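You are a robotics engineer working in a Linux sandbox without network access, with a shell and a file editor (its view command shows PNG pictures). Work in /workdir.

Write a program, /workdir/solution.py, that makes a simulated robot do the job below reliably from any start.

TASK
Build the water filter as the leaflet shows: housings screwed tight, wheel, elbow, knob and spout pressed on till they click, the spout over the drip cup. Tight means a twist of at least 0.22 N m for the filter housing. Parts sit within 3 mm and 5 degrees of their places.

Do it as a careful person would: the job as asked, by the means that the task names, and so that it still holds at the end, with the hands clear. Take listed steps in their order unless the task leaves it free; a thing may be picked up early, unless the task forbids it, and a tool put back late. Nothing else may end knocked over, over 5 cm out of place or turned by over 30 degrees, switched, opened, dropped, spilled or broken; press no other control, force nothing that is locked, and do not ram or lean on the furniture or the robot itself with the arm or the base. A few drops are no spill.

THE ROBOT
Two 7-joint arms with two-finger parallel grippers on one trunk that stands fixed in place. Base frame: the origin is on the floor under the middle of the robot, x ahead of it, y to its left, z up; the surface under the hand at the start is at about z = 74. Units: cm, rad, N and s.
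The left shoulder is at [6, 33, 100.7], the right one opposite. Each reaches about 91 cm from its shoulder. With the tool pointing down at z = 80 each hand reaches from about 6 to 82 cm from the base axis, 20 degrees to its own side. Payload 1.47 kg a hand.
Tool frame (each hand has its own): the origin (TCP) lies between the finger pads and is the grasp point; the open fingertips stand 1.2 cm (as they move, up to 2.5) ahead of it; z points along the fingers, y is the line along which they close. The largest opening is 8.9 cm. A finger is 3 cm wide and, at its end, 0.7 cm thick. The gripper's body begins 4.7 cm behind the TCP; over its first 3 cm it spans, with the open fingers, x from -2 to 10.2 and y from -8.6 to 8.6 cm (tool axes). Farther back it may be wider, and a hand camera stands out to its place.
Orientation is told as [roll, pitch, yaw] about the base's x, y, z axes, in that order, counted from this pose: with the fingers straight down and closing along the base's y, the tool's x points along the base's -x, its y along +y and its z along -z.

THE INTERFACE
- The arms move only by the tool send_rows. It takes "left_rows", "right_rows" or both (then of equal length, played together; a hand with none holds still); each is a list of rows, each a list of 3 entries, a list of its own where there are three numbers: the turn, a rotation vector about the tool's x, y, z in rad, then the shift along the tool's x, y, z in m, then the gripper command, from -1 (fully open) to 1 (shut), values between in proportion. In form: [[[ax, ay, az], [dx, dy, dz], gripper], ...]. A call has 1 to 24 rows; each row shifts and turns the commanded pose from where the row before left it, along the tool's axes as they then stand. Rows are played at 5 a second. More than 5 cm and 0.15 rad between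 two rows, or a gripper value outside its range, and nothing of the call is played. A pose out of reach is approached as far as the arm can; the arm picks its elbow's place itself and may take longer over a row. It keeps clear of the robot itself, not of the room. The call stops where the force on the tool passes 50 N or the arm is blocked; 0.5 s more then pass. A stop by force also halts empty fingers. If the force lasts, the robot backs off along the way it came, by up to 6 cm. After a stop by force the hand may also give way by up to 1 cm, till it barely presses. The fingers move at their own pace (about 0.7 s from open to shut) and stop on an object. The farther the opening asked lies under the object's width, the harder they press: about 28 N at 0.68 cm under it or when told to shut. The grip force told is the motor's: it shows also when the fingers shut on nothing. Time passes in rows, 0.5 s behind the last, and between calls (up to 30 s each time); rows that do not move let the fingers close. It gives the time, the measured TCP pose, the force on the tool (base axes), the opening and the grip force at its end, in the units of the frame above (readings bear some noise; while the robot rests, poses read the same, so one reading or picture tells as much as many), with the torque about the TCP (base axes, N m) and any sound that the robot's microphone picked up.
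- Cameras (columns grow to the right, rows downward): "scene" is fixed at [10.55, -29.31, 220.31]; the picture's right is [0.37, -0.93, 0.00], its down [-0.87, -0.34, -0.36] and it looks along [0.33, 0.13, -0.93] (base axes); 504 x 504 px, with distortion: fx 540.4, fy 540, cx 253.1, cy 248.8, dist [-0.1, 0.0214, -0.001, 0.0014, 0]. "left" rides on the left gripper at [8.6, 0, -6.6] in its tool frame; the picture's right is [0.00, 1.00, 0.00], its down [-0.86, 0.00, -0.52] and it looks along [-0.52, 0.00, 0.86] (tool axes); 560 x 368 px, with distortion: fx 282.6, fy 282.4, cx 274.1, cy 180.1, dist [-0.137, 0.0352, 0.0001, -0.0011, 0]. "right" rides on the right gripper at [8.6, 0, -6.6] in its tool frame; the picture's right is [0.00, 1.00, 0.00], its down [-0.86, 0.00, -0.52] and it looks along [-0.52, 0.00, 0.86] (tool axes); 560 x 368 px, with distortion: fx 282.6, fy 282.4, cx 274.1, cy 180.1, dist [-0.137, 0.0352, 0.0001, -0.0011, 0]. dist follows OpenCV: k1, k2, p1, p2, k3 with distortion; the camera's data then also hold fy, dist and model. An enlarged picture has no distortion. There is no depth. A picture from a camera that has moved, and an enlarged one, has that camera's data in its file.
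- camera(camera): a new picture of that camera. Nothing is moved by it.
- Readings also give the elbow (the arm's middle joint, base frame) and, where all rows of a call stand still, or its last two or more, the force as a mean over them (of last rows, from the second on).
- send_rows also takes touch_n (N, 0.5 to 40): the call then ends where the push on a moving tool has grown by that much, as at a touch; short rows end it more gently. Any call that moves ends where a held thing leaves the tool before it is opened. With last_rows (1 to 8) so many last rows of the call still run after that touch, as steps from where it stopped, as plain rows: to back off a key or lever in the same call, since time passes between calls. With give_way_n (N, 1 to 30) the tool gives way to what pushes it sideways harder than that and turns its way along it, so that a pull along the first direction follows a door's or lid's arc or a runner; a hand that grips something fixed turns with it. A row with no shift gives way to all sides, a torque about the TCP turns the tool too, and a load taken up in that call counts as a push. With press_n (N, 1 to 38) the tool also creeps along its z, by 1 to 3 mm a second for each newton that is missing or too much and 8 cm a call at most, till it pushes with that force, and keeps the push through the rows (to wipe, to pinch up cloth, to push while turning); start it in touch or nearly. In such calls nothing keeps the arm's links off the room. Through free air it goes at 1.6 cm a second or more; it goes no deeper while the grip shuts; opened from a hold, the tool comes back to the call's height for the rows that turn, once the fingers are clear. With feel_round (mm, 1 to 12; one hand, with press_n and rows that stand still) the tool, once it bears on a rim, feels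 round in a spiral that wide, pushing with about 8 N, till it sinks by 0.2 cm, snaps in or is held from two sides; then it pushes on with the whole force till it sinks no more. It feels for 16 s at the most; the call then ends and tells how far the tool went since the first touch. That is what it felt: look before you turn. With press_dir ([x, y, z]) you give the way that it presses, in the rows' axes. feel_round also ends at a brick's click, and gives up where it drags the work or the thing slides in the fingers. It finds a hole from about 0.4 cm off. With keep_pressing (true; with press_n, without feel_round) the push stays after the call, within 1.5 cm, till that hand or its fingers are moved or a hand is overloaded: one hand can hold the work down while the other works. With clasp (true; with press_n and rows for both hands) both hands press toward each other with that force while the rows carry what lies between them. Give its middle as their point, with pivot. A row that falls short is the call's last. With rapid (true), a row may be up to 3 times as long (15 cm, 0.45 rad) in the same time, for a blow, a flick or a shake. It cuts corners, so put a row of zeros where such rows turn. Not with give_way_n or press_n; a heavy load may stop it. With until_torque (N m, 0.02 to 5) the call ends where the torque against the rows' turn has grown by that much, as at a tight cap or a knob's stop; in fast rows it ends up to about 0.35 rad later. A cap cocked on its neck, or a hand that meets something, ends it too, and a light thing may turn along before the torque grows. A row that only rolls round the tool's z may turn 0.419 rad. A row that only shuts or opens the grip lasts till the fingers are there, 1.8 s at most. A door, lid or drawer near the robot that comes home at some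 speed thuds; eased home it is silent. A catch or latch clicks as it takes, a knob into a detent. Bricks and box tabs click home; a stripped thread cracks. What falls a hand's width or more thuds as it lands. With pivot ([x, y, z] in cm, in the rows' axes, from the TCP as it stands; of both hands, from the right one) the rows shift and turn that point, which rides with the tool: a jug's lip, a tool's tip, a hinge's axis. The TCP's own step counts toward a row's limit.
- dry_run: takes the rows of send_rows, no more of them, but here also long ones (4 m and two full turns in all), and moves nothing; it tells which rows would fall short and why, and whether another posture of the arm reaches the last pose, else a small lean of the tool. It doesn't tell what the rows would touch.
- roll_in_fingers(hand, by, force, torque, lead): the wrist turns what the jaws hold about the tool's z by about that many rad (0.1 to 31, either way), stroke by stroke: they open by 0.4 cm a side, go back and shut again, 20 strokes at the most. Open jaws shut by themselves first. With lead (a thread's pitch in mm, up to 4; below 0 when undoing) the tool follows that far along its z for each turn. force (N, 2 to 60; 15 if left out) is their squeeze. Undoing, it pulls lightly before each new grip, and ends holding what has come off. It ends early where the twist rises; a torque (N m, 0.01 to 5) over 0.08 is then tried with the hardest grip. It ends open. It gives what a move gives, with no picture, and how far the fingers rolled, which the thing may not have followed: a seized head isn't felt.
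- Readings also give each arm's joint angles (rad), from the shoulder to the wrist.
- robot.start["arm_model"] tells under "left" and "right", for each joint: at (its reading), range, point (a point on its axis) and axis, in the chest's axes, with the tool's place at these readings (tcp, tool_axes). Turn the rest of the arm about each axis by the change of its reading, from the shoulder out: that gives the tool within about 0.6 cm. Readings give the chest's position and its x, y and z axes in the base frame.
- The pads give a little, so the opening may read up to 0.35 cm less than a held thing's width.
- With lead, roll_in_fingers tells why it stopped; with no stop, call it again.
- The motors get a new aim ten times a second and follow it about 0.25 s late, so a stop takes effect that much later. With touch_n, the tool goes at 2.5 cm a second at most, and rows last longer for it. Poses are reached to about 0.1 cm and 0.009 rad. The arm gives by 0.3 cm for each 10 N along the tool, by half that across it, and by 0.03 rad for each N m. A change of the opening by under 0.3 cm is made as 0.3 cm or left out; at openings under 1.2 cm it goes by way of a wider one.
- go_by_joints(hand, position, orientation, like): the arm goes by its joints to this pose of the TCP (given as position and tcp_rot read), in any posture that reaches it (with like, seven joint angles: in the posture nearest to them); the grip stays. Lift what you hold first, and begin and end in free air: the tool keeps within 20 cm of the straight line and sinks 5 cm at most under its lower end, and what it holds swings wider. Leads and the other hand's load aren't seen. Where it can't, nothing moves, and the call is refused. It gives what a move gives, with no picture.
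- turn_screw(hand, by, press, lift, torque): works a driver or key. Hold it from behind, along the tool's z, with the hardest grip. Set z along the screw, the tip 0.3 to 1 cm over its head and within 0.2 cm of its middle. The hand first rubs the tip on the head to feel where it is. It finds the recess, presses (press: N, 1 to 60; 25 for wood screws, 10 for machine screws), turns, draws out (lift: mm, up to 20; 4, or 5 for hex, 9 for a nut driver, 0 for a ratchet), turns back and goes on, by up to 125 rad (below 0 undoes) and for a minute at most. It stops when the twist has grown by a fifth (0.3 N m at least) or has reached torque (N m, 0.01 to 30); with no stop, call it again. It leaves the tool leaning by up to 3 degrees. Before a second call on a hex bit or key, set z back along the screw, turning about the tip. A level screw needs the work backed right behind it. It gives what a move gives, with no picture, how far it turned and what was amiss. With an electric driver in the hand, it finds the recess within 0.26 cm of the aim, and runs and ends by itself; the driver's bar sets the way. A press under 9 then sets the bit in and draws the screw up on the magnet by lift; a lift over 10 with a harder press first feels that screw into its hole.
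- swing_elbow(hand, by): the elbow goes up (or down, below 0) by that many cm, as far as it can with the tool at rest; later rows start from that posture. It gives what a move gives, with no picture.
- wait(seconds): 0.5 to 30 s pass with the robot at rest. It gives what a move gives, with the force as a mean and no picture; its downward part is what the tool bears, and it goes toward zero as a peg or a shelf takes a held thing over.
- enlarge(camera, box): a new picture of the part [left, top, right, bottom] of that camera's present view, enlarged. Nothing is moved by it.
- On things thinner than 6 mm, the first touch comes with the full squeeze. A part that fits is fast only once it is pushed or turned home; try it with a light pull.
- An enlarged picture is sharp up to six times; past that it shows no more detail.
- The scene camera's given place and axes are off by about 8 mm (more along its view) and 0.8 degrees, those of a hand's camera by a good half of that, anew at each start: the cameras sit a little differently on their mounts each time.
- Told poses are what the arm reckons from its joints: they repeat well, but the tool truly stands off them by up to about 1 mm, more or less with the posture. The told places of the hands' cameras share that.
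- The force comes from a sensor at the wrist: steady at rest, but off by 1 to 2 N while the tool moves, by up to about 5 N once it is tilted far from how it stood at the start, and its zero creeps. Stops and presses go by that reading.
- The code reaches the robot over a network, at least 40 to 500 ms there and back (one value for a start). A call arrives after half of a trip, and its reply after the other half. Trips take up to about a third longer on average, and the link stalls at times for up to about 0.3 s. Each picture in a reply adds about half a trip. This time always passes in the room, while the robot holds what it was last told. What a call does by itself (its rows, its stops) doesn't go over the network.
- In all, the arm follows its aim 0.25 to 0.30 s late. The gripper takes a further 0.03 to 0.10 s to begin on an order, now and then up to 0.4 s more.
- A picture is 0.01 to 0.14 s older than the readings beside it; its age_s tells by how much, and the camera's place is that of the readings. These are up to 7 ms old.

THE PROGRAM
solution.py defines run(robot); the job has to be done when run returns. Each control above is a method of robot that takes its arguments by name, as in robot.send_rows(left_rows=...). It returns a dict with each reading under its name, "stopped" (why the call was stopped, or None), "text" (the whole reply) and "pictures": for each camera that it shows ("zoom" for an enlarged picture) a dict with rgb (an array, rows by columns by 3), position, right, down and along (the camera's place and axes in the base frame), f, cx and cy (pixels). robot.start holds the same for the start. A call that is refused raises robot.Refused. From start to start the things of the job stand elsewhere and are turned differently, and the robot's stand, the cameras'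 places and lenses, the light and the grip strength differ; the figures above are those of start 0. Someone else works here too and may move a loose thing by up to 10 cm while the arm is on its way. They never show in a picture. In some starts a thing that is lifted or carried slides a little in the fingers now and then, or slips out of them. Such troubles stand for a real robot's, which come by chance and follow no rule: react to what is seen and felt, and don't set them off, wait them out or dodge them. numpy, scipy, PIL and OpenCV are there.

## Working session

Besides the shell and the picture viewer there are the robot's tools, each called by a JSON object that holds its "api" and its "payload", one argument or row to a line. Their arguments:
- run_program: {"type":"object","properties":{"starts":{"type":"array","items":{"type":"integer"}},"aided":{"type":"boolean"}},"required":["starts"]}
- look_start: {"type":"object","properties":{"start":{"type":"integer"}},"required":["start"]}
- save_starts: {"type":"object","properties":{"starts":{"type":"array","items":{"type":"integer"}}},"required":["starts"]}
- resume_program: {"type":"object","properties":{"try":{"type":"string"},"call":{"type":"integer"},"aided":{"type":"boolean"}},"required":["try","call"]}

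Start 0 reads:
t: 0.0
left_position: [43.58, 15.59, 103.85]
left_tcp_rot: [0.0, 0.0, 0.001]
left_wrist_force: [0.0, 0.0, 0.0]
left_moment: [0.0, 0.0, 0.0]
left_finger_gap: 8.88
left_grip_force: 0.1
left_joint angles: [0.698, -0.227, -0.237, 2.066, -0.054, 1.297, -2.66]
left_elbow: [5.59, 35.0, 130.38]
right_position: [40.54, -22.37, 104.86]
right_tcp_rot: [0.0, 0.0, 0.0]
right_wrist_force: [0.0, 0.0, 0.0]
right_moment: [0.0, 0.0, 0.0]
right_finger_gap: 8.88
right_grip_force: 0.0
right_joint angles: [1.354, -0.639, -0.792, 2.175, -0.443, 1.459, -2.417]
right_elbow: [6.59, -48.0, 126.41]
chest position: [0.01, -0.0, 100.72]
chest axes: [[1.0, 0.0004, 0.0], [-0.0004, 1.0, 0.0], [0.0, 0.0, 1.0]]
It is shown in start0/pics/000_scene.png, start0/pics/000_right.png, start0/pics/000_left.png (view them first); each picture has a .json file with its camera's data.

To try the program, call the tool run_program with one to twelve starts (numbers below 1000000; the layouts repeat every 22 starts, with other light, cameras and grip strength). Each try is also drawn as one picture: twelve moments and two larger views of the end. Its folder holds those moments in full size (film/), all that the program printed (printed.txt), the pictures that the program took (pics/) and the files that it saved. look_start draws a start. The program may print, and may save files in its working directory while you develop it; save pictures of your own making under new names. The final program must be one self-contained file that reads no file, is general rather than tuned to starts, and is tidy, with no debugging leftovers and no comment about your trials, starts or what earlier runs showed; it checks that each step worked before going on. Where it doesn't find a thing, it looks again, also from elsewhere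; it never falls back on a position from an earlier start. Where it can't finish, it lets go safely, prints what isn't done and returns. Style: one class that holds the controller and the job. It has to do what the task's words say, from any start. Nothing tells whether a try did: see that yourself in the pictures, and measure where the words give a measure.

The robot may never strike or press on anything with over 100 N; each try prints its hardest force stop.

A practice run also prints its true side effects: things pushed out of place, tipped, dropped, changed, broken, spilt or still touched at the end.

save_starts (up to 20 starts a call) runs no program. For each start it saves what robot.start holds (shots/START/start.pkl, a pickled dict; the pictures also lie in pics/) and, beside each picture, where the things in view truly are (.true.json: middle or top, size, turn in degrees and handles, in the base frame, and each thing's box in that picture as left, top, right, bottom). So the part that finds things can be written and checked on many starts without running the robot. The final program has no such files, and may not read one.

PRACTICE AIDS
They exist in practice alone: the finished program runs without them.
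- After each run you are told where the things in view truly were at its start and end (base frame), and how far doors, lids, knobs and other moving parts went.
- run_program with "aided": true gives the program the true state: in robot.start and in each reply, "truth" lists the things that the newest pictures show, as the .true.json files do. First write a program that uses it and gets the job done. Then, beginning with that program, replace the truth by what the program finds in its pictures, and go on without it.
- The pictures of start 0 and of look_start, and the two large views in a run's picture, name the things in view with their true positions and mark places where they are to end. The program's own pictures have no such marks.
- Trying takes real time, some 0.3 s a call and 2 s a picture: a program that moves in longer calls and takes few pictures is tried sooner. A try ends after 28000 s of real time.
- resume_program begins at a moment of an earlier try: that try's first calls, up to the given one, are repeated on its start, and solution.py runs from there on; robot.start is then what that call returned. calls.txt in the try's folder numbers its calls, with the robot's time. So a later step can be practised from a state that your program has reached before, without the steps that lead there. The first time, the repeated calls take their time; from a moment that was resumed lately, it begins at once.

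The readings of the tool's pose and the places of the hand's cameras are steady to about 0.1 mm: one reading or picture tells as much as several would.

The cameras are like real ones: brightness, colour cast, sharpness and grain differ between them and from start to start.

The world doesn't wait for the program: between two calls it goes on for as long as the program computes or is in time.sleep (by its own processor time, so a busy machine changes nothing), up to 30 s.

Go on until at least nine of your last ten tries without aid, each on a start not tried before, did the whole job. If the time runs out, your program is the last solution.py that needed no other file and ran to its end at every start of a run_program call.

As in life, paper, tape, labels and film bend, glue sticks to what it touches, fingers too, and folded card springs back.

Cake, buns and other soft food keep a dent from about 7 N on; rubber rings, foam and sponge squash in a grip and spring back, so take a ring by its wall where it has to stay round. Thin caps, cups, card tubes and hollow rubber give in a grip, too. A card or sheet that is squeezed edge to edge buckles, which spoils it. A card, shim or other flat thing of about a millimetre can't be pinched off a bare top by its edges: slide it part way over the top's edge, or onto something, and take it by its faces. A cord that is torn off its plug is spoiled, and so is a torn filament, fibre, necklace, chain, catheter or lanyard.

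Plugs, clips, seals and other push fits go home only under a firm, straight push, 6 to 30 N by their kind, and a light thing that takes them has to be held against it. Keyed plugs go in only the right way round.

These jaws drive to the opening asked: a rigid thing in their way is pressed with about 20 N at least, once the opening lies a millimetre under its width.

```bash
cd /workdir; ls -laR . | head -50; cat start0/pics/*.json; nproc; free -g; python3 -V; pip list 2>/dev/null
```

```text
.:
total 16
drwxr-xr-x  4 agent agent 4096 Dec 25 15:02 .
drwxr-xr-x 22 root  root  4096 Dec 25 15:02 ..
drwxr-xr-x  2 agent agent 4096 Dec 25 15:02 pics
drwxr-xr-x  3 agent agent 4096 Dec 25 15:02 start0

./pics:
total 8
drwxr-xr-x 2 agent agent 4096 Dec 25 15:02 .
drwxr-xr-x 4 agent agent 4096 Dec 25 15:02 ..

./start0:
total 12
drwxr-xr-x 3 agent agent 4096 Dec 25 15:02 .
drwxr-xr-x 4 agent agent 4096 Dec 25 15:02 ..
drwxr-xr-x 2 agent agent 4096 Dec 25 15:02 pics

./start0/pics:
total 940
drwxr-xr-x 2 agent agent   4096 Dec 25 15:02 .
drwxr-xr-x 3 agent agent   4096 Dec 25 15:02 ..
-rw-r--r-- 1 agent agent    272 Jan  1  1970 000_left.json
-rw-r--r-- 1 agent agent 319817 Jan  1  1970 000_left.png
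-rw-r--r-- 1 agent agent    269 Jan  1  1970 000_right.json
-rw-r--r-- 1 agent agent 301343 Jan  1  1970 000_right.png
-rw-r--r-- 1 agent agent    272 Jan  1  1970 000_scene.json
-rw-r--r-- 1 agent agent 313695 Jan  1  1970 000_scene.png
{"position": [34.96, 15.59, 110.46], "right": [-0.0022, 1.0, -0.0006], "down": [0.8564, 0.0022, 0.5164], "along": [0.5164, 0.0006, -0.8564], "f": 282.6, "cx": 274.1, "cy": 180.1, "fy": 282.4, "dist": [-0.137, 0.0352, 0.0001, -0.0011, 0], "model": "radial", "age_s": 0.078}{"position": [31.92, -22.34, 111.51], "right": [-0.001, 1.0, -0.0006], "down": [0.856, 0.0011, 0.517], "along": [0.517, -0.0001, -0.856], "f": 282.6, "cx": 274.1, "cy": 180.1, "fy": 282.4, "dist": [-0.137, 0.0352, 0.0001, -0.0011, 0], "model": "radial", "age_s": 0.071}{"position": [10.55, -29.31, 220.31], "right": [0.3668, -0.9303, 0.0], "down": [-0.8697, -0.3429, -0.3551], "along": [0.3303, 0.1302, -0.9348], "f": 540.4, "cx": 253.1, "cy": 248.8, "fy": 540.0, "dist": [-0.1, 0.0214, -0.001, 0.0014, 0], "model": "radial", "age_s": 0.092}2
               total        used        free      shared  buff/cache   available
Mem:               3           0           3           0           0           3
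Swap:              0           0           0
Python 3.13.15
```

View /workdir/start0/pics/000_scene.png

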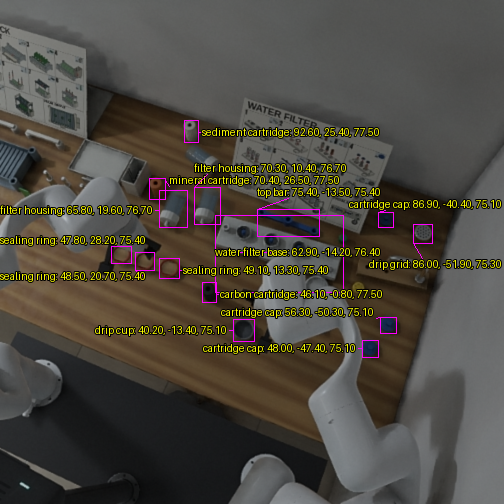

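View /workdir/start0/pics/000_right.png

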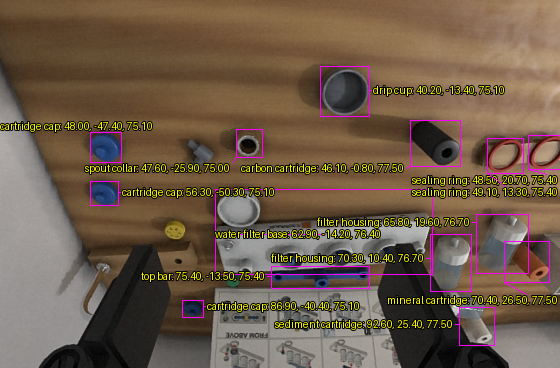

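View /workdir/start0/pics/000_left.png

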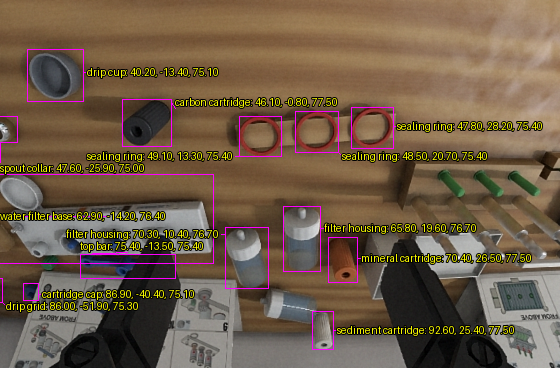

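{"api": "save_starts", "payload": {
  "starts": [0,1,2,3,4,5,6,7,8,9,10,11,12,13,14,15,16,17,18,19]
}}

```text
shots/0: start.pkl, pics/000_scene.true.json, pics/000_right.true.json, pics/000_left.true.json
shots/1: start.pkl, pics/000_scene.true.json, pics/000_right.true.json, pics/000_left.true.json
shots/2: start.pkl, pics/000_scene.true.json, pics/000_right.true.json, pics/000_left.true.json
shots/3: start.pkl, pics/000_scene.true.json, pics/000_right.true.json, pics/000_left.true.json
shots/4: start.pkl, pics/000_scene.true.json, pics/000_right.true.json, pics/000_left.true.json
shots/5: start.pkl, pics/000_scene.true.json, pics/000_right.true.json, pics/000_left.true.json
shots/6: start.pkl, pics/000_scene.true.json, pics/000_right.true.json, pics/000_left.true.json
shots/7: start.pkl, pics/000_scene.true.json, pics/000_right.true.json, pics/000_left.true.json
shots/8: start.pkl, pics/000_scene.true.json, pics/000_right.true.json, pics/000_left.true.json
shots/9: start.pkl, pics/000_scene.true.json, pics/000_right.true.json, pics/000_left.true.json
shots/10: start.pkl, pics/000_scene.true.json, pics/000_right.true.json, pics/000_left.true.json
shots/11: start.pkl, pics/000_scene.true.json, pics/000_right.true.json, pics/000_left.true.json
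shots/12: start.pkl, pics/000_scene.true.json, pics/000_right.true.json, pics/000_left.true.json
shots/13: start.pkl, pics/000_scene.true.json, pics/000_right.true.json, pics/000_left.true.json
shots/14: start.pkl, pics/000_scene.true.json, pics/000_right.true.json, pics/000_left.true.json
shots/15: start.pkl, pics/000_scene.true.json, pics/000_right.true.json, pics/000_left.true.json
shots/16: start.pkl, pics/000_scene.true.json, pics/000_right.true.json, pics/000_left.true.json
shots/17: start.pkl, pics/000_scene.true.json, pics/000_right.true.json, pics/000_left.true.json
shots/18: start.pkl, pics/000_scene.true.json, pics/000_right.true.json, pics/000_left.true.json
shots/19: start.pkl, pics/000_scene.true.json, pics/000_right.true.json, pics/000_left.true.json
```

{"api": "look_start", "payload": {
  "start": 1
}}

```text
t: 0.0
left_position: [47.73, 20.12, 99.45]
left_tcp_rot: [0.0, 0.0, 0.002]
left_wrist_force: [0.0, 0.0, 0.0]
left_moment: [0.0, 0.0, 0.0]
left_finger_gap: 8.88
left_grip_force: 0.1
left_joint angles: [0.63, -0.133, -0.314, 2.1, -0.044, 1.168, -2.805]
left_elbow: [7.8, 33.71, 130.4]
right_position: [41.97, -19.47, 102.02]
right_tcp_rot: [0.0, 0.0, 0.002]
right_wrist_force: [0.0, 0.0, 0.0]
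right_moment: [0.0, 0.0, 0.0]
right_finger_gap: 8.88
right_grip_force: 0.0
right_joint angles: [1.107, -0.407, -0.637, 2.201, -0.248, 1.281, -2.56]
right_elbow: [5.41, -41.3, 129.29]
chest position: [0.0, -0.01, 100.71]
chest axes: [[1.0, 0.0004, 0.0], [-0.0004, 1.0, 0.0], [0.0, 0.0, 1.0]]
pictures: runs/002_start1/pics/000_scene.png, runs/002_start1/pics/000_right.png, runs/002_start1/pics/000_left.png
```

```bash
cd /workdir; ls -R shots/0; cat shots/0/pics/000_scene.true.json; echo; cat shots/0/pics/000_right.true.json; python3 -c "
import pickle
s=pickle.load(open('shots/0/start.pkl','rb'))
for k,v in s.items():
    if k=='pictures':
        for c,p in v.items(): print(c,{a:(b if a!='rgb' else b.shape) for a,b in p.items()})
    else: print(k,':',v)
"
```

```text
shots/0:
pics
start.pkl

shots/0/pics:
000_left.json
000_left.png
000_left.true.json
000_right.json
000_right.png
000_right.true.json
000_scene.json
000_scene.png
000_scene.true.json
{"time_s": 0.0, "things": [{"name": "water filter base", "centre": [62.9, -14.2, 76.4], "size": [36.0, 16.6, 4.8], "yaw": -86.0, "tilt": 0, "foot_top_z": [74.0, 78.8], "box": [215, 215, 343, 292]}, {"name": "sealing ring", "centre": [47.8, 28.2, 75.4], "size": [5.5, 5.5, 0.5], "yaw": 95.0, "tilt": 0, "foot_top_z": [75.2, 75.7], "box": [111, 246, 131, 263]}, {"name": "sediment cartridge", "centre": [92.6, 25.4, 77.5], "size": [3.5, 3.5, 7.0], "yaw": 107.0, "tilt": 0, "foot_top_z": [74.0, 81.0], "box": [184, 120, 198, 142]}, {"name": "cartridge cap", "centre": [86.9, -40.4, 75.1], "size": [4.3, 4.3, 2.2], "yaw": -107.0, "tilt": 0, "foot_top_z": [74.0, 76.2], "box": [378, 212, 393, 227]}, {"name": "sealing ring", "centre": [48.5, 20.7, 75.4], "size": [5.5, 5.5, 0.5], "yaw": 95.0, "tilt": 0, "foot_top_z": [75.2, 75.7], "box": [135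, 252, 154, 270]}, {"name": "carbon cartridge", "centre": [46.1, -0.8, 77.5], "size": [3.5, 3.5, 7.0], "yaw": 16.0, "tilt": 0, "foot_top_z": [74.0, 81.0], "box": [202, 282, 216, 302]}, {"name": "cartridge cap", "centre": [48.0, -47.4, 75.1], "size": [4.3, 4.3, 2.2], "yaw": -41.0, "tilt": 0, "foot_top_z": [74.0, 76.2], "box": [362, 340, 378, 357]}, {"name": "sealing ring", "centre": [49.1, 13.3, 75.4], "size": [5.5, 5.5, 0.5], "yaw": 95.0, "tilt": 0, "foot_top_z": [75.2, 75.7], "box": [159, 258, 179, 278]}, {"name": "mineral cartridge", "centre": [70.4, 26.5, 77.5], "size": [3.5, 3.5, 7.0], "yaw": 25.0, "tilt": 0, "foot_top_z": [74.0, 81.0], "box": [149, 178, 165, 199]}, {"name": "cartridge cap", "centre": [56.3, -50.3, 75.1], "size": [4.3, 4.3, 2.2], "yaw": -76.0, "tilt": 0, "foot_top_z": [74.0, 76.2], "box": [380, 317, 396, 333]}, {"name": "top bar", "centre": [75.4, -13.5, 75.4], "size": [19.1, 2.5, 2.8], "yaw": -90.0, "tilt": 0, "foot_top_z": [74.0, 76.8], "box": [257, 209, 319, 236]}, {"name": "spout collar", "centre": [47.6, -25.9, 75.0], "size": [3.5, 3.5, 2.0], "yaw": -167.0, "tilt": 0, "foot_top_z": [74.0, 75.9]}, {"name": "drip cup", "centre": [40.2, -13.4, 75.1], "size": [5.8, 5.8, 2.2], "yaw": 115.0, "tilt": 0, "foot_top_z": [74.0, 76.2], "box": [233, 319, 254, 341]}, {"name": "drip grid", "centre": [86.0, -51.9, 75.3], "size": [5.1, 5.1, 2.6], "yaw": 15.0, "tilt": 0, "foot_top_z": [74.0, 76.6], "box": [413, 224, 432, 243]}, {"name": "filter housing", "centre": [65.8, 19.6, 76.7], "size": [5.4, 5.4, 10.8], "yaw": 3.0, "tilt": 90, "foot_top_z": [73.9, 79.4], "box": [159, 190, 187, 227]}, {"name": "filter housing", "centre": [70.3, 10.4, 76.7], "size": [5.4, 5.4, 10.8], "yaw": 9.0, "tilt": 90, "foot_top_z": [73.9, 79.4], "box": [194, 187, 220, 224]}]}
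{"time_s": 0.0, "things": [{"name": "water filter base", "centre": [62.9, -14.2, 76.4], "size": [36.0, 16.6, 4.8], "yaw": -86.0, "tilt": 0, "foot_top_z": [74.0, 78.8], "box": [215, 189, 432, 274]}, {"name": "sealing ring", "centre": [47.8, 28.2, 75.4], "size": [5.5, 5.5, 0.5], "yaw": 95.0, "tilt": 0, "foot_top_z": [75.2, 75.7]}, {"name": "sediment cartridge", "centre": [92.6, 25.4, 77.5], "size": [3.5, 3.5, 7.0], "yaw": 107.0, "tilt": 0, "foot_top_z": [74.0, 81.0], "box": [459, 307, 494, 345]}, {"name": "cartridge cap", "centre": [86.9, -40.4, 75.1], "size": [4.3, 4.3, 2.2], "yaw": -107.0, "tilt": 0, "foot_top_z": [74.0, 76.2], "box": [182, 300, 203, 317]}, {"name": "sealing ring", "centre": [48.5, 20.7, 75.4], "size": [5.5, 5.5, 0.5], "yaw": 95.0, "tilt": 0, "foot_top_z": [75.2, 75.7], "box": [528, 135, 564, 169]}, {"name": "carbon cartridge", "centre": [46.1, -0.8, 77.5], "size": [3.5, 3.5, 7.0], "yaw": 16.0, "tilt": 0, "foot_top_z": [74.0, 81.0], "box": [410, 120, 460, 166]}, {"name": "cartridge cap", "centre": [48.0, -47.4, 75.1], "size": [4.3, 4.3, 2.2], "yaw": -41.0, "tilt": 0, "foot_top_z": [74.0, 76.2], "box": [90, 132, 121, 162]}, {"name": "sealing ring", "centre": [49.1, 13.3, 75.4], "size": [5.5, 5.5, 0.5], "yaw": 95.0, "tilt": 0, "foot_top_z": [75.2, 75.7], "box": [487, 138, 523, 173]}, {"name": "mineral cartridge", "centre": [70.4, 26.5, 77.5], "size": [3.5, 3.5, 7.0], "yaw": 25.0, "tilt": 0, "foot_top_z": [74.0, 81.0], "box": [504, 241, 549, 282]}, {"name": "cartridge cap", "centre": [56.3, -50.3, 75.1], "size": [4.3, 4.3, 2.2], "yaw": -76.0, "tilt": 0, "foot_top_z": [74.0, 76.2], "box": [90, 181, 118, 205]}, {"name": "top bar", "centre": [75.4, -13.5, 75.4], "size": [19.1, 2.5, 2.8], "yaw": -90.0, "tilt": 0, "foot_top_z": [74.0, 76.8], "box": [271, 266, 369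, 288]}, {"name": "spout collar", "centre": [47.6, -25.9, 75.0], "size": [3.5, 3.5, 2.0], "yaw": -167.0, "tilt": 0, "foot_top_z": [74.0, 75.9], "box": [236, 129, 262, 157]}, {"name": "drip cup", "centre": [40.2, -13.4, 75.1], "size": [5.8, 5.8, 2.2], "yaw": 115.0, "tilt": 0, "foot_top_z": [74.0, 76.2], "box": [320, 66, 369, 116]}, {"name": "drip grid", "centre": [86.0, -51.9, 75.3], "size": [5.1, 5.1, 2.6], "yaw": 15.0, "tilt": 0, "foot_top_z": [74.0, 76.6]}, {"name": "filter housing", "centre": [65.8, 19.6, 76.7], "size": [5.4, 5.4, 10.8], "yaw": 3.0, "tilt": 90, "foot_top_z": [73.9, 79.4], "box": [476, 214, 528, 273]}, {"name": "filter housing", "centre": [70.3, 10.4, 76.7], "size": [5.4, 5.4, 10.8], "yaw": 9.0, "tilt": 90, "foot_top_z": [73.9, 79.4], "box": [430, 234, 471, 291]}]}stopped : None
text : t: 0.0
left_position: [43.58, 15.59, 103.85]
left_tcp_rot: [0.0, 0.0, 0.001]
left_wrist_force: [0.0, 0.0, 0.0]
left_moment: [0.0, 0.0, 0.0]
left_finger_gap: 8.88
left_grip_force: 0.1
left_joint angles: [0.698, -0.227, -0.237, 2.066, -0.054, 1.297, -2.66]
left_elbow: [5.59, 35.0, 130.38]
right_position: [40.54, -22.37, 104.86]
right_tcp_rot: [0.0, 0.0, 0.0]
right_wrist_force: [0.0, 0.0, 0.0]
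right_moment: [0.0, 0.0, 0.0]
right_finger_gap: 8.88
right_grip_force: 0.0
right_joint angles: [1.354, -0.639, -0.792, 2.175, -0.443, 1.459, -2.417]
right_elbow: [6.59, -48.0, 126.41]
chest position: [0.01, -0.0, 100.72]
chest axes: [[1.0, 0.0004, 0.0], [-0.0004, 1.0, 0.0], [0.0, 0.0, 1.0]]
t : 0.0
left_position : [43.58, 15.59, 103.85]
left_tcp_rot : [0.0, 0.0, 0.001]
left_wrist_force : [0.0, 0.0, 0.0]
left_moment : [0.0, 0.0, 0.0]
left_finger_gap : 8.88
left_grip_force : 0.1
left_joint angles : [0.698, -0.227, -0.237, 2.066, -0.054, 1.297, -2.66]
left_elbow : [5.59, 35.0, 130.38]
right_position : [40.54, -22.37, 104.86]
right_tcp_rot : [0.0, 0.0, 0.0]
right_wrist_force : [0.0, 0.0, 0.0]
right_moment : [0.0, 0.0, 0.0]
right_finger_gap : 8.88
right_grip_force : 0.0
right_joint angles : [1.354, -0.639, -0.792, 2.175, -0.443, 1.459, -2.417]
right_elbow : [6.59, -48.0, 126.41]
chest position : [0.01, -0.0, 100.72]
chest axes : [[1.0, 0.0004, 0.0], [-0.0004, 1.0, 0.0], [0.0, 0.0, 1.0]]
scene {'position': array([ 10.55, -29.31, 220.31]), 'right': array([ 0.3668, -0.9303,  0.    ]), 'down': array([-0.8697, -0.3429, -0.3551]), 'along': array([ 0.3303,  0.1302, -0.9348]), 'f': 540.4, 'cx': 253.1, 'cy': 248.8, 'fy': 540.0, 'dist': array([-0.1   ,  0.0214, -0.001 ,  0.0014,  0.    ]), 'model': 'radial', 'age_s': 0.092, 'rgb': (504, 504, 3)}
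right {'position': array([ 31.92, -22.34, 111.51]), 'right': array([-1.e-03,  1.e+00, -6.e-04]), 'down': array([0.856 , 0.0011, 0.517 ]), 'along': array([ 5.17e-01, -1.00e-04, -8.56e-01]), 'f': 282.6, 'cx': 274.1, 'cy': 180.1, 'fy': 282.4, 'dist': array([-1.37e-01,  3.52e-02,  1.00e-04, -1.10e-03,  0.00e+00]), 'model': 'radial', 'age_s': 0.071, 'rgb': (368, 560, 3)}
left {'position': array([ 34.96,  15.59, 110.46]), 'right': array([-2.2e-03,  1.0e+00, -6.0e-04]), 'down': array([0.8564, 0.0022, 0.5164]), 'along': array([ 5.164e-01,  6.000e-04, -8.564e-01]), 'f': 282.6, 'cx': 274.1, 'cy': 180.1, 'fy': 282.4, 'dist': array([-1.37e-01,  3.52e-02,  1.00e-04, -1.10e-03,  0.00e+00]), 'model': 'radial', 'age_s': 0.078, 'rgb': (368, 560, 3)}
arm_model : {'left': {'at': [0.69778, -0.22619, -0.23719, 2.06577, -0.05445, 1.29643, -2.65936], 'range': [[-3.05433, 3.05433], [-2.02458, 2.05949], [-3.05433, 3.05433], [-0.05236, 3.15905], [-3.05433, 3.05433], [-1.65806, 3.10669], [-3.05433, 3.05433]], 'point': [[6.0, 33.0, 0.0], [6.0, 33.0, 0.0], [0.96, 37.22, 28.55], [5.57, 34.97, 29.7], [36.85, 19.12, 27.86], [36.85, 19.12, 27.86], [43.58, 15.6, 18.16]], 'axis': [[0.0, 0.0, -1.0], [0.6425, 0.7663, 0.0], [0.1719, -0.1441, -0.9745], [0.449, 0.892, -0.0527], [-0.8532, 0.4455, 0.2711], [0.4628, 0.8865, -0.0004], [0.0003, 0.0003, 1.0]], 'slides': [False, False, False, False, False, False, False], 'tcp': [43.58, 15.59, 3.18], 'tool_axes': [[-1.0, -0.0011, 0.0003], [-0.0011, 1.0, -0.0003], [-0.0003, -0.0003, -1.0]]}, 'right': {'at': [1.35438, -0.63949, -0.79238, 2.17538, -0.44244, 1.45892, -2.41693], 'range': [[-3.05433, 3.05433], [-2.02458, 2.05949], [-3.05433, 3.05433], [-0.05236, 3.15905], [-3.05433, 3.05433], [-1.65806, 3.10669], [-3.05433, 3.05433]], 'point': [[6.0, -33.0, 0.0], [6.0, -33.0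, 0.0], [2.25, -50.08, 23.51], [6.53, -47.99, 25.71], [34.81, -27.41, 28.86], [34.81, -27.41, 28.86], [40.51, -22.38, 19.16]], 'axis': [[0.0, 0.0, 1.0], [-0.9767, 0.2147, 0.0], [-0.1281, -0.5829, 0.8024], [-0.5631, 0.7087, 0.4249], [0.7445, 0.6583, -0.1114], [-0.6625, 0.7491, -0.0007], [0.0007, -0.0003, -1.0]], 'slides': [False, False, False, False, False, False, False], 'tcp': [40.52, -22.38, 4.18], 'tool_axes': [[-1.0, 0.0005, -0.0007], [0.0005, 1.0, -0.0003], [0.0007, -0.0003, -1.0]]}}
```

View /workdir/runs/002_start1/pics/000_scene.png

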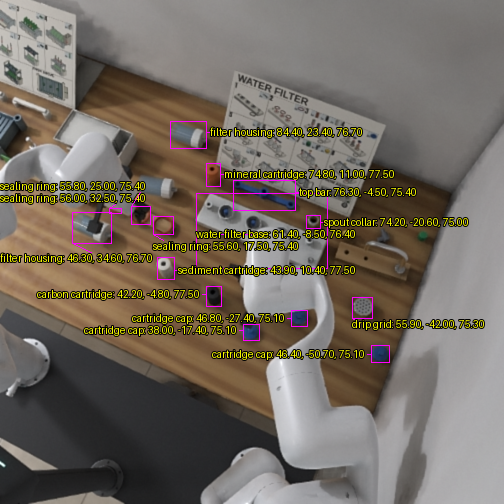

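```bash
cd /workdir; cat > lst.py <<'E'
import json,glob,collections
d=collections.defaultdict(list)
for s in range(20):
    seen={}
    for c in ['scene','left','right']:
        for t in json.load(open(f'shots/{s}/pics/000_{c}.true.json'))['things']:
            seen[(t['name'],tuple(t['centre']))]=t
    print(s,len(seen))
    for k,t in seen.items(): d[t['name']].append((s,t))
for n,l in d.items():
    print(n,len(l))
    for s,t in l: print('   ',s,{k:v for k,v in t.items() if k not in('name','box')})
E
python3 lst.py | awk '{print substr($0,1,170)}' | head -150; python3 lst.py | grep -v '^ '; python3 -c "import cv2,scipy,numpy;print(cv2.__version__,scipy.__version__,numpy.__version__)"; python3 -c "import matplotlib"; python3 -c "import torch"; python3 -c "import sklearn"; python3 -c "import numba"; which gcc g++ cc
```

```text
0 16
1 16
2 16
3 16
4 16
5 16
6 16
7 16
8 16
9 16
10 16
11 16
12 16
13 16
14 16
15 16
16 16
17 16
18 16
19 16
water filter base 20
    0 {'centre': [62.9, -14.2, 76.4], 'size': [36.0, 16.6, 4.8], 'yaw': -86.0, 'tilt': 0, 'foot_top_z': [74.0, 78.8]}
    1 {'centre': [61.4, -8.5, 76.4], 'size': [36.0, 16.6, 4.8], 'yaw': -90.0, 'tilt': 0, 'foot_top_z': [74.0, 78.8]}
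    2 {'centre': [62.2, -2.7, 76.4], 'size': [36.0, 16.6, 4.8], 'yaw': -94.0, 'tilt': 0, 'foot_top_z': [74.0, 78.8]}
    3 {'centre': [61.4, -3.5, 76.4], 'size': [36.0, 16.6, 4.8], 'yaw': -90.0, 'tilt': 0, 'foot_top_z': [74.0, 78.8]}
    4 {'centre': [62.6, -3.3, 76.4], 'size': [36.0, 16.6, 4.8], 'yaw': -90.0, 'tilt': 0, 'foot_top_z': [74.0, 78.8]}
    5 {'centre': [48.1, 0.7, 76.4], 'size': [36.0, 16.6, 4.8], 'yaw': 176.0, 'tilt': 0, 'foot_top_z': [74.0, 78.8]}
    6 {'centre': [61.4, -3.5, 76.4], 'size': [36.0, 16.6, 4.8], 'yaw': -90.0, 'tilt': 0, 'foot_top_z': [74.0, 78.8]}
    7 {'centre': [62.1, -4.9, 76.4], 'size': [36.0, 16.6, 4.8], 'yaw': -92.0, 'tilt': 0, 'foot_top_z': [74.0, 78.8]}
    8 {'centre': [51.7, 0.5, 76.4], 'size': [36.0, 16.6, 4.8], 'yaw': -1.0, 'tilt': 0, 'foot_top_z': [74.0, 78.8]}
    9 {'centre': [60.7, -3.5, 76.4], 'size': [36.0, 16.6, 4.8], 'yaw': -92.0, 'tilt': 0, 'foot_top_z': [74.0, 78.8]}
    10 {'centre': [49.5, 1.7, 76.4], 'size': [36.0, 16.6, 4.8], 'yaw': -172.0, 'tilt': 0, 'foot_top_z': [74.0, 78.8]}
    11 {'centre': [62.6, -8.4, 76.4], 'size': [36.0, 16.6, 4.8], 'yaw': 97.0, 'tilt': 0, 'foot_top_z': [74.0, 78.8]}
    12 {'centre': [52.1, -0.1, 76.4], 'size': [36.0, 16.6, 4.8], 'yaw': 180.0, 'tilt': 0, 'foot_top_z': [74.0, 78.8]}
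    13 {'centre': [61.4, -3.5, 76.4], 'size': [36.0, 16.6, 4.8], 'yaw': -90.0, 'tilt': 0, 'foot_top_z': [74.0, 78.8]}
    14 {'centre': [61.4, -3.5, 76.4], 'size': [36.0, 16.6, 4.8], 'yaw': -90.0, 'tilt': 0, 'foot_top_z': [74.0, 78.8]}
    15 {'centre': [61.4, -3.5, 76.4], 'size': [36.0, 16.6, 4.8], 'yaw': -90.0, 'tilt': 0, 'foot_top_z': [74.0, 78.8]}
    16 {'centre': [61.4, -3.5, 76.4], 'size': [36.0, 16.6, 4.8], 'yaw': -90.0, 'tilt': 0, 'foot_top_z': [74.0, 78.8]}
    17 {'centre': [61.4, -8.5, 76.4], 'size': [36.0, 16.6, 4.8], 'yaw': -90.0, 'tilt': 0, 'foot_top_z': [74.0, 78.8]}
    18 {'centre': [61.4, -13.5, 76.4], 'size': [36.0, 16.6, 4.8], 'yaw': -90.0, 'tilt': 0, 'foot_top_z': [74.0, 78.8]}
    19 {'centre': [61.4, -3.5, 76.4], 'size': [36.0, 16.6, 4.8], 'yaw': -90.0, 'tilt': 0, 'foot_top_z': [74.0, 78.8]}
sealing ring 60
    0 {'centre': [47.8, 28.2, 75.4], 'size': [5.5, 5.5, 0.5], 'yaw': 95.0, 'tilt': 0, 'foot_top_z': [75.2, 75.7]}
    0 {'centre': [48.5, 20.7, 75.4], 'size': [5.5, 5.5, 0.5], 'yaw': 95.0, 'tilt': 0, 'foot_top_z': [75.2, 75.7]}
    0 {'centre': [49.1, 13.3, 75.4], 'size': [5.5, 5.5, 0.5], 'yaw': 95.0, 'tilt': 0, 'foot_top_z': [75.2, 75.7]}
    1 {'centre': [56.0, 32.5, 75.4], 'size': [5.5, 5.5, 0.5], 'yaw': 88.0, 'tilt': 0, 'foot_top_z': [75.2, 75.7]}
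    1 {'centre': [55.8, 25.0, 75.4], 'size': [5.5, 5.5, 0.5], 'yaw': 88.0, 'tilt': 0, 'foot_top_z': [75.2, 75.7]}
    1 {'centre': [55.6, 17.5, 75.4], 'size': [5.5, 5.5, 0.5], 'yaw': 88.0, 'tilt': 0, 'foot_top_z': [75.2, 75.7]}
    2 {'centre': [54.4, 35.5, 75.4], 'size': [5.5, 5.5, 0.5], 'yaw': 90.0, 'tilt': 0, 'foot_top_z': [75.2, 75.7]}
    2 {'centre': [54.4, 28.0, 75.4], 'size': [5.5, 5.5, 0.5], 'yaw': 90.0, 'tilt': 0, 'foot_top_z': [75.2, 75.7]}
    2 {'centre': [54.4, 20.5, 75.4], 'size': [5.5, 5.5, 0.5], 'yaw': 90.0, 'tilt': 0, 'foot_top_z': [75.2, 75.7]}
    3 {'centre': [54.4, 35.5, 75.4], 'size': [5.5, 5.5, 0.5], 'yaw': 90.0, 'tilt': 0, 'foot_top_z': [75.2, 75.7]}
    3 {'centre': [54.4, 28.0, 75.4], 'size': [5.5, 5.5, 0.5], 'yaw': 90.0, 'tilt': 0, 'foot_top_z': [75.2, 75.7]}
    3 {'centre': [54.4, 20.5, 75.4], 'size': [5.5, 5.5, 0.5], 'yaw': 90.0, 'tilt': 0, 'foot_top_z': [75.2, 75.7]}
    4 {'centre': [56.6, 37.1, 75.4], 'size': [5.5, 5.5, 0.5], 'yaw': 112.0, 'tilt': 0, 'foot_top_z': [75.2, 75.7]}
    4 {'centre': [59.4, 30.1, 75.4], 'size': [5.5, 5.5, 0.5], 'yaw': 112.0, 'tilt': 0, 'foot_top_z': [75.2, 75.7]}
    4 {'centre': [62.1, 23.1, 75.4], 'size': [5.5, 5.5, 0.5], 'yaw': 112.0, 'tilt': 0, 'foot_top_z': [75.2, 75.7]}
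    5 {'centre': [55.5, 31.5, 75.4], 'size': [5.5, 5.5, 0.5], 'yaw': 90.0, 'tilt': 0, 'foot_top_z': [75.2, 75.7]}
    5 {'centre': [55.5, 24.0, 75.4], 'size': [5.5, 5.5, 0.5], 'yaw': 90.0, 'tilt': 0, 'foot_top_z': [75.2, 75.7]}
    5 {'centre': [55.5, 16.5, 75.4], 'size': [5.5, 5.5, 0.5], 'yaw': 90.0, 'tilt': 0, 'foot_top_z': [75.2, 75.7]}
    6 {'centre': [55.3, 36.2, 75.4], 'size': [5.5, 5.5, 0.5], 'yaw': 62.0, 'tilt': 0, 'foot_top_z': [75.2, 75.7]}
    6 {'centre': [51.8, 29.6, 75.4], 'size': [5.5, 5.5, 0.5], 'yaw': 62.0, 'tilt': 0, 'foot_top_z': [75.2, 75.7]}
    6 {'centre': [48.2, 23.0, 75.4], 'size': [5.5, 5.5, 0.5], 'yaw': 62.0, 'tilt': 0, 'foot_top_z': [75.2, 75.7]}
    7 {'centre': [51.4, 39.5, 75.4], 'size': [5.5, 5.5, 0.5], 'yaw': 89.0, 'tilt': 0, 'foot_top_z': [75.2, 75.7]}
    7 {'centre': [51.2, 32.0, 75.4], 'size': [5.5, 5.5, 0.5], 'yaw': 89.0, 'tilt': 0, 'foot_top_z': [75.2, 75.7]}
    7 {'centre': [51.0, 24.5, 75.4], 'size': [5.5, 5.5, 0.5], 'yaw': 89.0, 'tilt': 0, 'foot_top_z': [75.2, 75.7]}
    8 {'centre': [51.0, 37.9, 75.4], 'size': [5.5, 5.5, 0.5], 'yaw': 102.0, 'tilt': 0, 'foot_top_z': [75.2, 75.7]}
    8 {'centre': [52.6, 30.6, 75.4], 'size': [5.5, 5.5, 0.5], 'yaw': 102.0, 'tilt': 0, 'foot_top_z': [75.2, 75.7]}
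    8 {'centre': [54.3, 23.2, 75.4], 'size': [5.5, 5.5, 0.5], 'yaw': 102.0, 'tilt': 0, 'foot_top_z': [75.2, 75.7]}
    9 {'centre': [56.0, 36.5, 75.4], 'size': [5.5, 5.5, 0.5], 'yaw': 103.0, 'tilt': 0, 'foot_top_z': [75.2, 75.7]}
    9 {'centre': [57.6, 29.2, 75.4], 'size': [5.5, 5.5, 0.5], 'yaw': 103.0, 'tilt': 0, 'foot_top_z': [75.2, 75.7]}
    9 {'centre': [59.3, 21.8, 75.4], 'size': [5.5, 5.5, 0.5], 'yaw': 103.0, 'tilt': 0, 'foot_top_z': [75.2, 75.7]}
    10 {'centre': [60.8, 31.6, 75.4], 'size': [5.5, 5.5, 0.5], 'yaw': 68.0, 'tilt': 0, 'foot_top_z': [75.2, 75.7]}
    10 {'centre': [58.0, 24.6, 75.4], 'size': [5.5, 5.5, 0.5], 'yaw': 68.0, 'tilt': 0, 'foot_top_z': [75.2, 75.7]}
    10 {'centre': [55.3, 17.6, 75.4], 'size': [5.5, 5.5, 0.5], 'yaw': 68.0, 'tilt': 0, 'foot_top_z': [75.2, 75.7]}
    11 {'centre': [43.1, 30.2, 75.4], 'size': [5.5, 5.5, 0.5], 'yaw': 107.0, 'tilt': 0, 'foot_top_z': [75.2, 75.7]}
    11 {'centre': [45.2, 23.0, 75.4], 'size': [5.5, 5.5, 0.5], 'yaw': 107.0, 'tilt': 0, 'foot_top_z': [75.2, 75.7]}
    11 {'centre': [47.4, 15.9, 75.4], 'size': [5.5, 5.5, 0.5], 'yaw': 107.0, 'tilt': 0, 'foot_top_z': [75.2, 75.7]}
    12 {'centre': [57.8, 35.9, 75.4], 'size': [5.5, 5.5, 0.5], 'yaw': 98.0, 'tilt': 0, 'foot_top_z': [75.2, 75.7]}
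    12 {'centre': [58.9, 28.5, 75.4], 'size': [5.5, 5.5, 0.5], 'yaw': 98.0, 'tilt': 0, 'foot_top_z': [75.2, 75.7]}
    12 {'centre': [60.0, 21.1, 75.4], 'size': [5.5, 5.5, 0.5], 'yaw': 98.0, 'tilt': 0, 'foot_top_z': [75.2, 75.7]}
    13 {'centre': [57.6, 39.8, 75.4], 'size': [5.5, 5.5, 0.5], 'yaw': 103.0, 'tilt': 0, 'foot_top_z': [75.2, 75.7]}
    13 {'centre': [59.3, 32.5, 75.4], 'size': [5.5, 5.5, 0.5], 'yaw': 103.0, 'tilt': 0, 'foot_top_z': [75.2, 75.7]}
    13 {'centre': [61.0, 25.2, 75.4], 'size': [5.5, 5.5, 0.5], 'yaw': 103.0, 'tilt': 0, 'foot_top_z': [75.2, 75.7]}
    14 {'centre': [59.7, 34.2, 75.4], 'size': [5.5, 5.5, 0.5], 'yaw': 66.0, 'tilt': 0, 'foot_top_z': [75.2, 75.7]}
    14 {'centre': [56.7, 27.4, 75.4], 'size': [5.5, 5.5, 0.5], 'yaw': 66.0, 'tilt': 0, 'foot_top_z': [75.2, 75.7]}
    14 {'centre': [53.7, 20.5, 75.4], 'size': [5.5, 5.5, 0.5], 'yaw': 66.0, 'tilt': 0, 'foot_top_z': [75.2, 75.7]}
    15 {'centre': [54.2, 38.8, 75.4], 'size': [5.5, 5.5, 0.5], 'yaw': 103.0, 'tilt': 0, 'foot_top_z': [75.2, 75.7]}
    15 {'centre': [55.9, 31.5, 75.4], 'size': [5.5, 5.5, 0.5], 'yaw': 103.0, 'tilt': 0, 'foot_top_z': [75.2, 75.7]}
    15 {'centre': [57.5, 24.2, 75.4], 'size': [5.5, 5.5, 0.5], 'yaw': 103.0, 'tilt': 0, 'foot_top_z': [75.2, 75.7]}
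    16 {'centre': [55.9, 35.8, 75.4], 'size': [5.5, 5.5, 0.5], 'yaw': 96.0, 'tilt': 0, 'foot_top_z': [75.2, 75.7]}
    16 {'centre': [56.7, 28.4, 75.4], 'size': [5.5, 5.5, 0.5], 'yaw': 96.0, 'tilt': 0, 'foot_top_z': [75.2, 75.7]}
    16 {'centre': [57.5, 20.9, 75.4], 'size': [5.5, 5.5, 0.5], 'yaw': 96.0, 'tilt': 0, 'foot_top_z': [75.2, 75.7]}
    17 {'centre': [46.6, 30.4, 75.4], 'size': [5.5, 5.5, 0.5], 'yaw': 86.0, 'tilt': 0, 'foot_top_z': [75.2, 75.7]}
    17 {'centre': [46.0, 22.9, 75.4], 'size': [5.5, 5.5, 0.5], 'yaw': 86.0, 'tilt': 0, 'foot_top_z': [75.2, 75.7]}
    17 {'centre': [45.4, 15.5, 75.4], 'size': [5.5, 5.5, 0.5], 'yaw': 86.0, 'tilt': 0, 'foot_top_z': [75.2, 75.7]}
    18 {'centre': [49.6, 27.2, 75.4], 'size': [5.5, 5.5, 0.5], 'yaw': 105.0, 'tilt': 0, 'foot_top_z': [75.2, 75.7]}
    18 {'centre': [51.6, 19.9, 75.4], 'size': [5.5, 5.5, 0.5], 'yaw': 105.0, 'tilt': 0, 'foot_top_z': [75.2, 75.7]}
    18 {'centre': [53.5, 12.7, 75.4], 'size': [5.5, 5.5, 0.5], 'yaw': 105.0, 'tilt': 0, 'foot_top_z': [75.2, 75.7]}
    19 {'centre': [46.7, 31.1, 75.4], 'size': [5.5, 5.5, 0.5], 'yaw': 71.0, 'tilt': 0, 'foot_top_z': [75.2, 75.7]}
    19 {'centre': [44.2, 24.0, 75.4], 'size': [5.5, 5.5, 0.5], 'yaw': 71.0, 'tilt': 0, 'foot_top_z': [75.2, 75.7]}
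    19 {'centre': [41.7, 16.9, 75.4], 'size': [5.5, 5.5, 0.5], 'yaw': 71.0, 'tilt': 0, 'foot_top_z': [75.2, 75.7]}
sediment cartridge 20
    0 {'centre': [92.6, 25.4, 77.5], 'size': [3.5, 3.5, 7.0], 'yaw': 107.0, 'tilt': 0, 'foot_top_z': [74.0, 81.0]}
    1 {'centre': [43.9, 10.4, 77.5], 'size': [3.5, 3.5, 7.0], 'yaw': 54.0, 'tilt': 0, 'foot_top_z': [74.0, 81.0]}
    2 {'centre': [34.9, 24.6, 77.5], 'size': [3.5, 3.5, 7.0], 'yaw': -12.0, 'tilt': 0, 'foot_top_z': [74.0, 81.0]}
    3 {'centre': [83.6, 21.8, 77.5], 'size': [3.5, 3.5, 7.0], 'yaw': -102.0, 'tilt': 0, 'foot_top_z': [74.0, 81.0]}
    4 {'centre': [48.6, 21.8, 77.5], 'size': [3.5, 3.5, 7.0], 'yaw': 25.0, 'tilt': 0, 'foot_top_z': [74.0, 81.0]}
    5 {'centre': [41.5, 26.2, 77.5], 'size': [3.5, 3.5, 7.0], 'yaw': -103.0, 'tilt': 0, 'foot_top_z': [74.0, 81.0]}
    6 {'centre': [74.0, 20.5, 77.5], 'size': [3.5, 3.5, 7.0], 'yaw': -141.0, 'tilt': 0, 'foot_top_z': [74.0, 81.0]}
    7 {'centre': [91.2, 37.0, 77.5], 'size': [3.5, 3.5, 7.0], 'yaw': 66.0, 'tilt': 0, 'foot_top_z': [74.0, 81.0]}
    8 {'centre': [87.4, 35.4, 77.5], 'size': [3.5, 3.5, 7.0], 'yaw': -33.0, 'tilt': 0, 'foot_top_z': [74.0, 81.0]}
    9 {'centre': [49.0, 31.8, 77.5], 'size': [3.5, 3.5, 7.0], 'yaw': 105.0, 'tilt': 0, 'foot_top_z': [74.0, 81.0]}
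    10 {'centre': [74.0, 9.3, 77.5], 'size': [3.5, 3.5, 7.0], 'yaw': 4.0, 'tilt': 0, 'foot_top_z': [74.0, 81.0]}
    11 {'centre': [75.1, 17.9, 77.5], 'size': [3.5, 3.5, 7.0], 'yaw': -129.0, 'tilt': 0, 'foot_top_z': [74.0, 81.0]}
    12 {'centre': [69.2, 26.5, 77.5], 'size': [3.5, 3.5, 7.0], 'yaw': 81.0, 'tilt': 0, 'foot_top_z': [74.0, 81.0]}
    13 {'centre': [48.7, 36.4, 77.5], 'size': [3.5, 3.5, 7.0], 'yaw': -159.0, 'tilt': 0, 'foot_top_z': [74.0, 81.0]}
    14 {'centre': [37.3, -4.3, 77.5], 'size': [3.5, 3.5, 7.0], 'yaw': -156.0, 'tilt': 0, 'foot_top_z': [74.0, 81.0]}
    15 {'centre': [44.2, 5.3, 77.5], 'size': [3.5, 3.5, 7.0], 'yaw': 49.0, 'tilt': 0, 'foot_top_z': [74.0, 81.0]}
    16 {'centre': [46.7, 25.7, 77.5], 'size': [3.5, 3.5, 7.0], 'yaw': -172.0, 'tilt': 0, 'foot_top_z': [74.0, 81.0]}
    17 {'centre': [79.4, 18.0, 77.5], 'size': [3.5, 3.5, 7.0], 'yaw': -137.0, 'tilt': 0, 'foot_top_z': [74.0, 81.0]}
    18 {'centre': [49.3, -8.1, 77.5], 'size': [3.5, 3.5, 7.0], 'yaw': -163.0, 'tilt': 0, 'foot_top_z': [74.0, 81.0]}
    19 {'centre': [49.5, 40.8, 77.5], 'size': [3.5, 3.5, 7.0], 'yaw': -39.0, 'tilt': 0, 'foot_top_z': [74.0, 81.0]}
cartridge cap 60
    0 {'centre': [86.9, -40.4, 75.1], 'size': [4.3, 4.3, 2.2], 'yaw': -107.0, 'tilt': 0, 'foot_top_z': [74.0, 76.2]}
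    0 {'centre': [48.0, -47.4, 75.1], 'size': [4.3, 4.3, 2.2], 'yaw': -41.0, 'tilt': 0, 'foot_top_z': [74.0, 76.2]}
    0 {'centre': [56.3, -50.3, 75.1], 'size': [4.3, 4.3, 2.2], 'yaw': -76.0, 'tilt': 0, 'foot_top_z': [74.0, 76.2]}
    1 {'centre': [46.4, -50.7, 75.1], 'size': [4.3, 4.3, 2.2], 'yaw': 31.0, 'tilt': 0, 'foot_top_z': [74.0, 76.2]}
    1 {'centre': [38.0, -17.4, 75.1], 'size': [4.3, 4.3, 2.2], 'yaw': -134.0, 'tilt': 0, 'foot_top_z': [74.0, 76.2]}
    1 {'centre': [46.8, -27.4, 75.1], 'size': [4.3, 4.3, 2.2], 'yaw': 96.0, 'tilt': 0, 'foot_top_z': [74.0, 76.2]}
    2 {'centre': [62.9, -27.4, 75.1], 'size': [4.3, 4.3, 2.2], 'yaw': -177.0, 'tilt': 0, 'foot_top_z': [74.0, 76.2]}
    2 {'centre': [62.8, -33.3, 75.1], 'size': [4.3, 4.3, 2.2], 'yaw': 180.0, 'tilt': 0, 'foot_top_z': [74.0, 76.2]}
    2 {'centre': [62.6, -44.4, 75.1], 'size': [4.3, 4.3, 2.2], 'yaw': -147.0, 'tilt': 0, 'foot_top_z': [74.0, 76.2]}
    3 {'centre': [47.3, -4.4, 75.1], 'size': [4.3, 4.3, 2.2], 'yaw': 124.0, 'tilt': 0, 'foot_top_z': [74.0, 76.2]}
    3 {'centre': [53.1, -26.7, 75.1], 'size': [4.3, 4.3, 2.2], 'yaw': -171.0, 'tilt': 0, 'foot_top_z': [74.0, 76.2]}
    3 {'centre': [37.9, -29.4, 75.1], 'size': [4.3, 4.3, 2.2], 'yaw': 109.0, 'tilt': 0, 'foot_top_z': [74.0, 76.2]}
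    4 {'centre': [42.9, -22.6, 75.1], 'size': [4.3, 4.3, 2.2], 'yaw': 18.0, 'tilt': 0, 'foot_top_z': [74.0, 76.2]}
    4 {'centre': [62.6, -32.6, 75.1], 'size': [4.3, 4.3, 2.2], 'yaw': -172.0, 'tilt': 0, 'foot_top_z': [74.0, 76.2]}
    4 {'centre': [37.8, -42.3, 75.1], 'size': [4.3, 4.3, 2.2], 'yaw': -89.0, 'tilt': 0, 'foot_top_z': [74.0, 76.2]}
    5 {'centre': [47.4, -17.8, 75.1], 'size': [4.3, 4.3, 2.2], 'yaw': -156.0, 'tilt': 0, 'foot_top_z': [74.0, 76.2]}
    5 {'centre': [52.0, -32.7, 75.1], 'size': [4.3, 4.3, 2.2], 'yaw': -168.0, 'tilt': 0, 'foot_top_z': [74.0, 76.2]}
    5 {'centre': [64.0, -21.5, 75.1], 'size': [4.3, 4.3, 2.2], 'yaw': 43.0, 'tilt': 0, 'foot_top_z': [74.0, 76.2]}
    6 {'centre': [46.9, -18.7, 75.1], 'size': [4.3, 4.3, 2.2], 'yaw': -56.0, 'tilt': 0, 'foot_top_z': [74.0, 76.2]}
    6 {'centre': [42.5, -27.4, 75.1], 'size': [4.3, 4.3, 2.2], 'yaw': 124.0, 'tilt': 0, 'foot_top_z': [74.0, 76.2]}
    6 {'centre': [51.5, -26.8, 75.1], 'size': [4.3, 4.3, 2.2], 'yaw': -110.0, 'tilt': 0, 'foot_top_z': [74.0, 76.2]}
    7 {'centre': [60.0, -27.6, 75.1], 'size': [4.3, 4.3, 2.2], 'yaw': 77.0, 'tilt': 0, 'foot_top_z': [74.0, 76.2]}
    7 {'centre': [48.0, -45.1, 75.1], 'size': [4.3, 4.3, 2.2], 'yaw': 84.0, 'tilt': 0, 'foot_top_z': [74.0, 76.2]}
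    7 {'centre': [63.1, -44.2, 75.1], 'size': [4.3, 4.3, 2.2], 'yaw': -46.0, 'tilt': 0, 'foot_top_z': [74.0, 76.2]}
    8 {'centre': [56.7, -38.4, 75.1], 'size': [4.3, 4.3, 2.2], 'yaw': 8.0, 'tilt': 0, 'foot_top_z': [74.0, 76.2]}
    8 {'centre': [83.2, -33.7, 75.1], 'size': [4.3, 4.3, 2.2], 'yaw': 87.0, 'tilt': 0, 'foot_top_z': [74.0, 76.2]}
0 16
1 16
2 16
3 16
4 16
5 16
6 16
7 16
8 16
9 16
10 16
11 16
12 16
13 16
14 16
15 16
16 16
17 16
18 16
19 16
water filter base 20
sealing ring 60
sediment cartridge 20
cartridge cap 60
carbon cartridge 20
mineral cartridge 20
top bar 20
spout collar 20
drip cup 20
drip grid 20
filter housing 40
4.12.0 1.16.1 2.3.5Traceback (most recent call last):
  File "/workdir/lst.py", line 12, in <module>
    for s,t in l: print('   ',s,{k:v for k,v in t.items() if k not in('name','box')})
                  ~~~~~^^^^^^^^^^^^^^^^^^^^^^^^^^^^^^^^^^^^^^^^^^^^^^^^^^^^^^^^^^^^^^
BrokenPipeError: [Errno 32] Broken pipe
Traceback (most recent call last):
  File "<string>", line 1, in <module>
    import matplotlib
ModuleNotFoundError: No module named 'matplotlib'
Traceback (most recent call last):
  File "<string>", line 1, in <module>
    import torch
ModuleNotFoundError: No module named 'torch'
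Traceback (most recent call last):
  File "<string>", line 1, in <module>
    import sklearn
ModuleNotFoundError: No module named 'sklearn'
Traceback (most recent call last):
  File "<string>", line 1, in <module>
    import numba
ModuleNotFoundError: No module named 'numba'
which: no gcc in (/usr/local/sbin:/usr/local/bin:/usr/sbin:/usr/bin:/sbin:/bin)
which: no g++ in (/usr/local/sbin:/usr/local/bin:/usr/sbin:/usr/bin:/sbin:/bin)
which: no cc in (/usr/local/sbin:/usr/local/bin:/usr/sbin:/usr/bin:/sbin:/bin)
```

```bash
cd /workdir; cat > solution.py <<'E'
import numpy as np
from scipy.spatial.transform import Rotation as Rot
from PIL import Image
R0=np.diag([-1.,1,-1])
def run(robot):
    def pose(r,h): return np.array(r[h+'_position'],float), Rot.from_euler('xyz',r[h+'_tcp_rot']).as_matrix()@R0
    st={'r':robot.start}
    def move(h,p,R,g=-1):
        p0,Ra=pose(st['r'],h); p=np.array(p,float)
        rv=Rot.from_matrix(Ra.T@R).as_rotvec()
        n=int(max(np.ceil(np.linalg.norm(p-p0)/4.5),np.ceil(np.linalg.norm(rv)/.14),1))
        rows=[];Rc=Ra
        for i in range(n):
            rows.append([list(rv/n),list(Rc.T@(p-p0)/n/100),g]); Rc=Rc@Rot.from_rotvec(rv/n).as_matrix()
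        for i in range(0,n,24):
            st['r']=robot.send_rows(**{h+'_rows':rows[i:i+24]})
        print(st['r']['text']); print(st['r'].keys(), st['r']['pictures'].keys())
    move('left',[30,45,105],R0)
    move('right',[25,-45,105],R0)
    r=robot.camera(camera='scene')
    print(r['text'])
    for b in ([230,90,400,240],[235,95,320,180],[310,110,395,195],[230,140,315,225],[305,155,390,240],[205,200,355,320],[340,200,450,310],[130,130,240,240],[100,220,230,320]):
        r=robot.enlarge(camera='scene',box=b)
        print(r['text'],{k:(v if k!='rgb' else v.shape) for k,v in r['pictures']['zoom'].items()})
    Rv=Rot.from_euler('y',-0.5).as_matrix()@R0
    move('right',[68,-14,100],Rv)
    r=robot.camera(camera='right')
    for b in ([100,0,460,240],[100,100,460,340]):
        r=robot.enlarge(camera='right',box=b)
        print(r['text'],{k:(v if k!='rgb' else v.shape) for k,v in r['pictures']['zoom'].items()})
E
```

```text
(no output)
```

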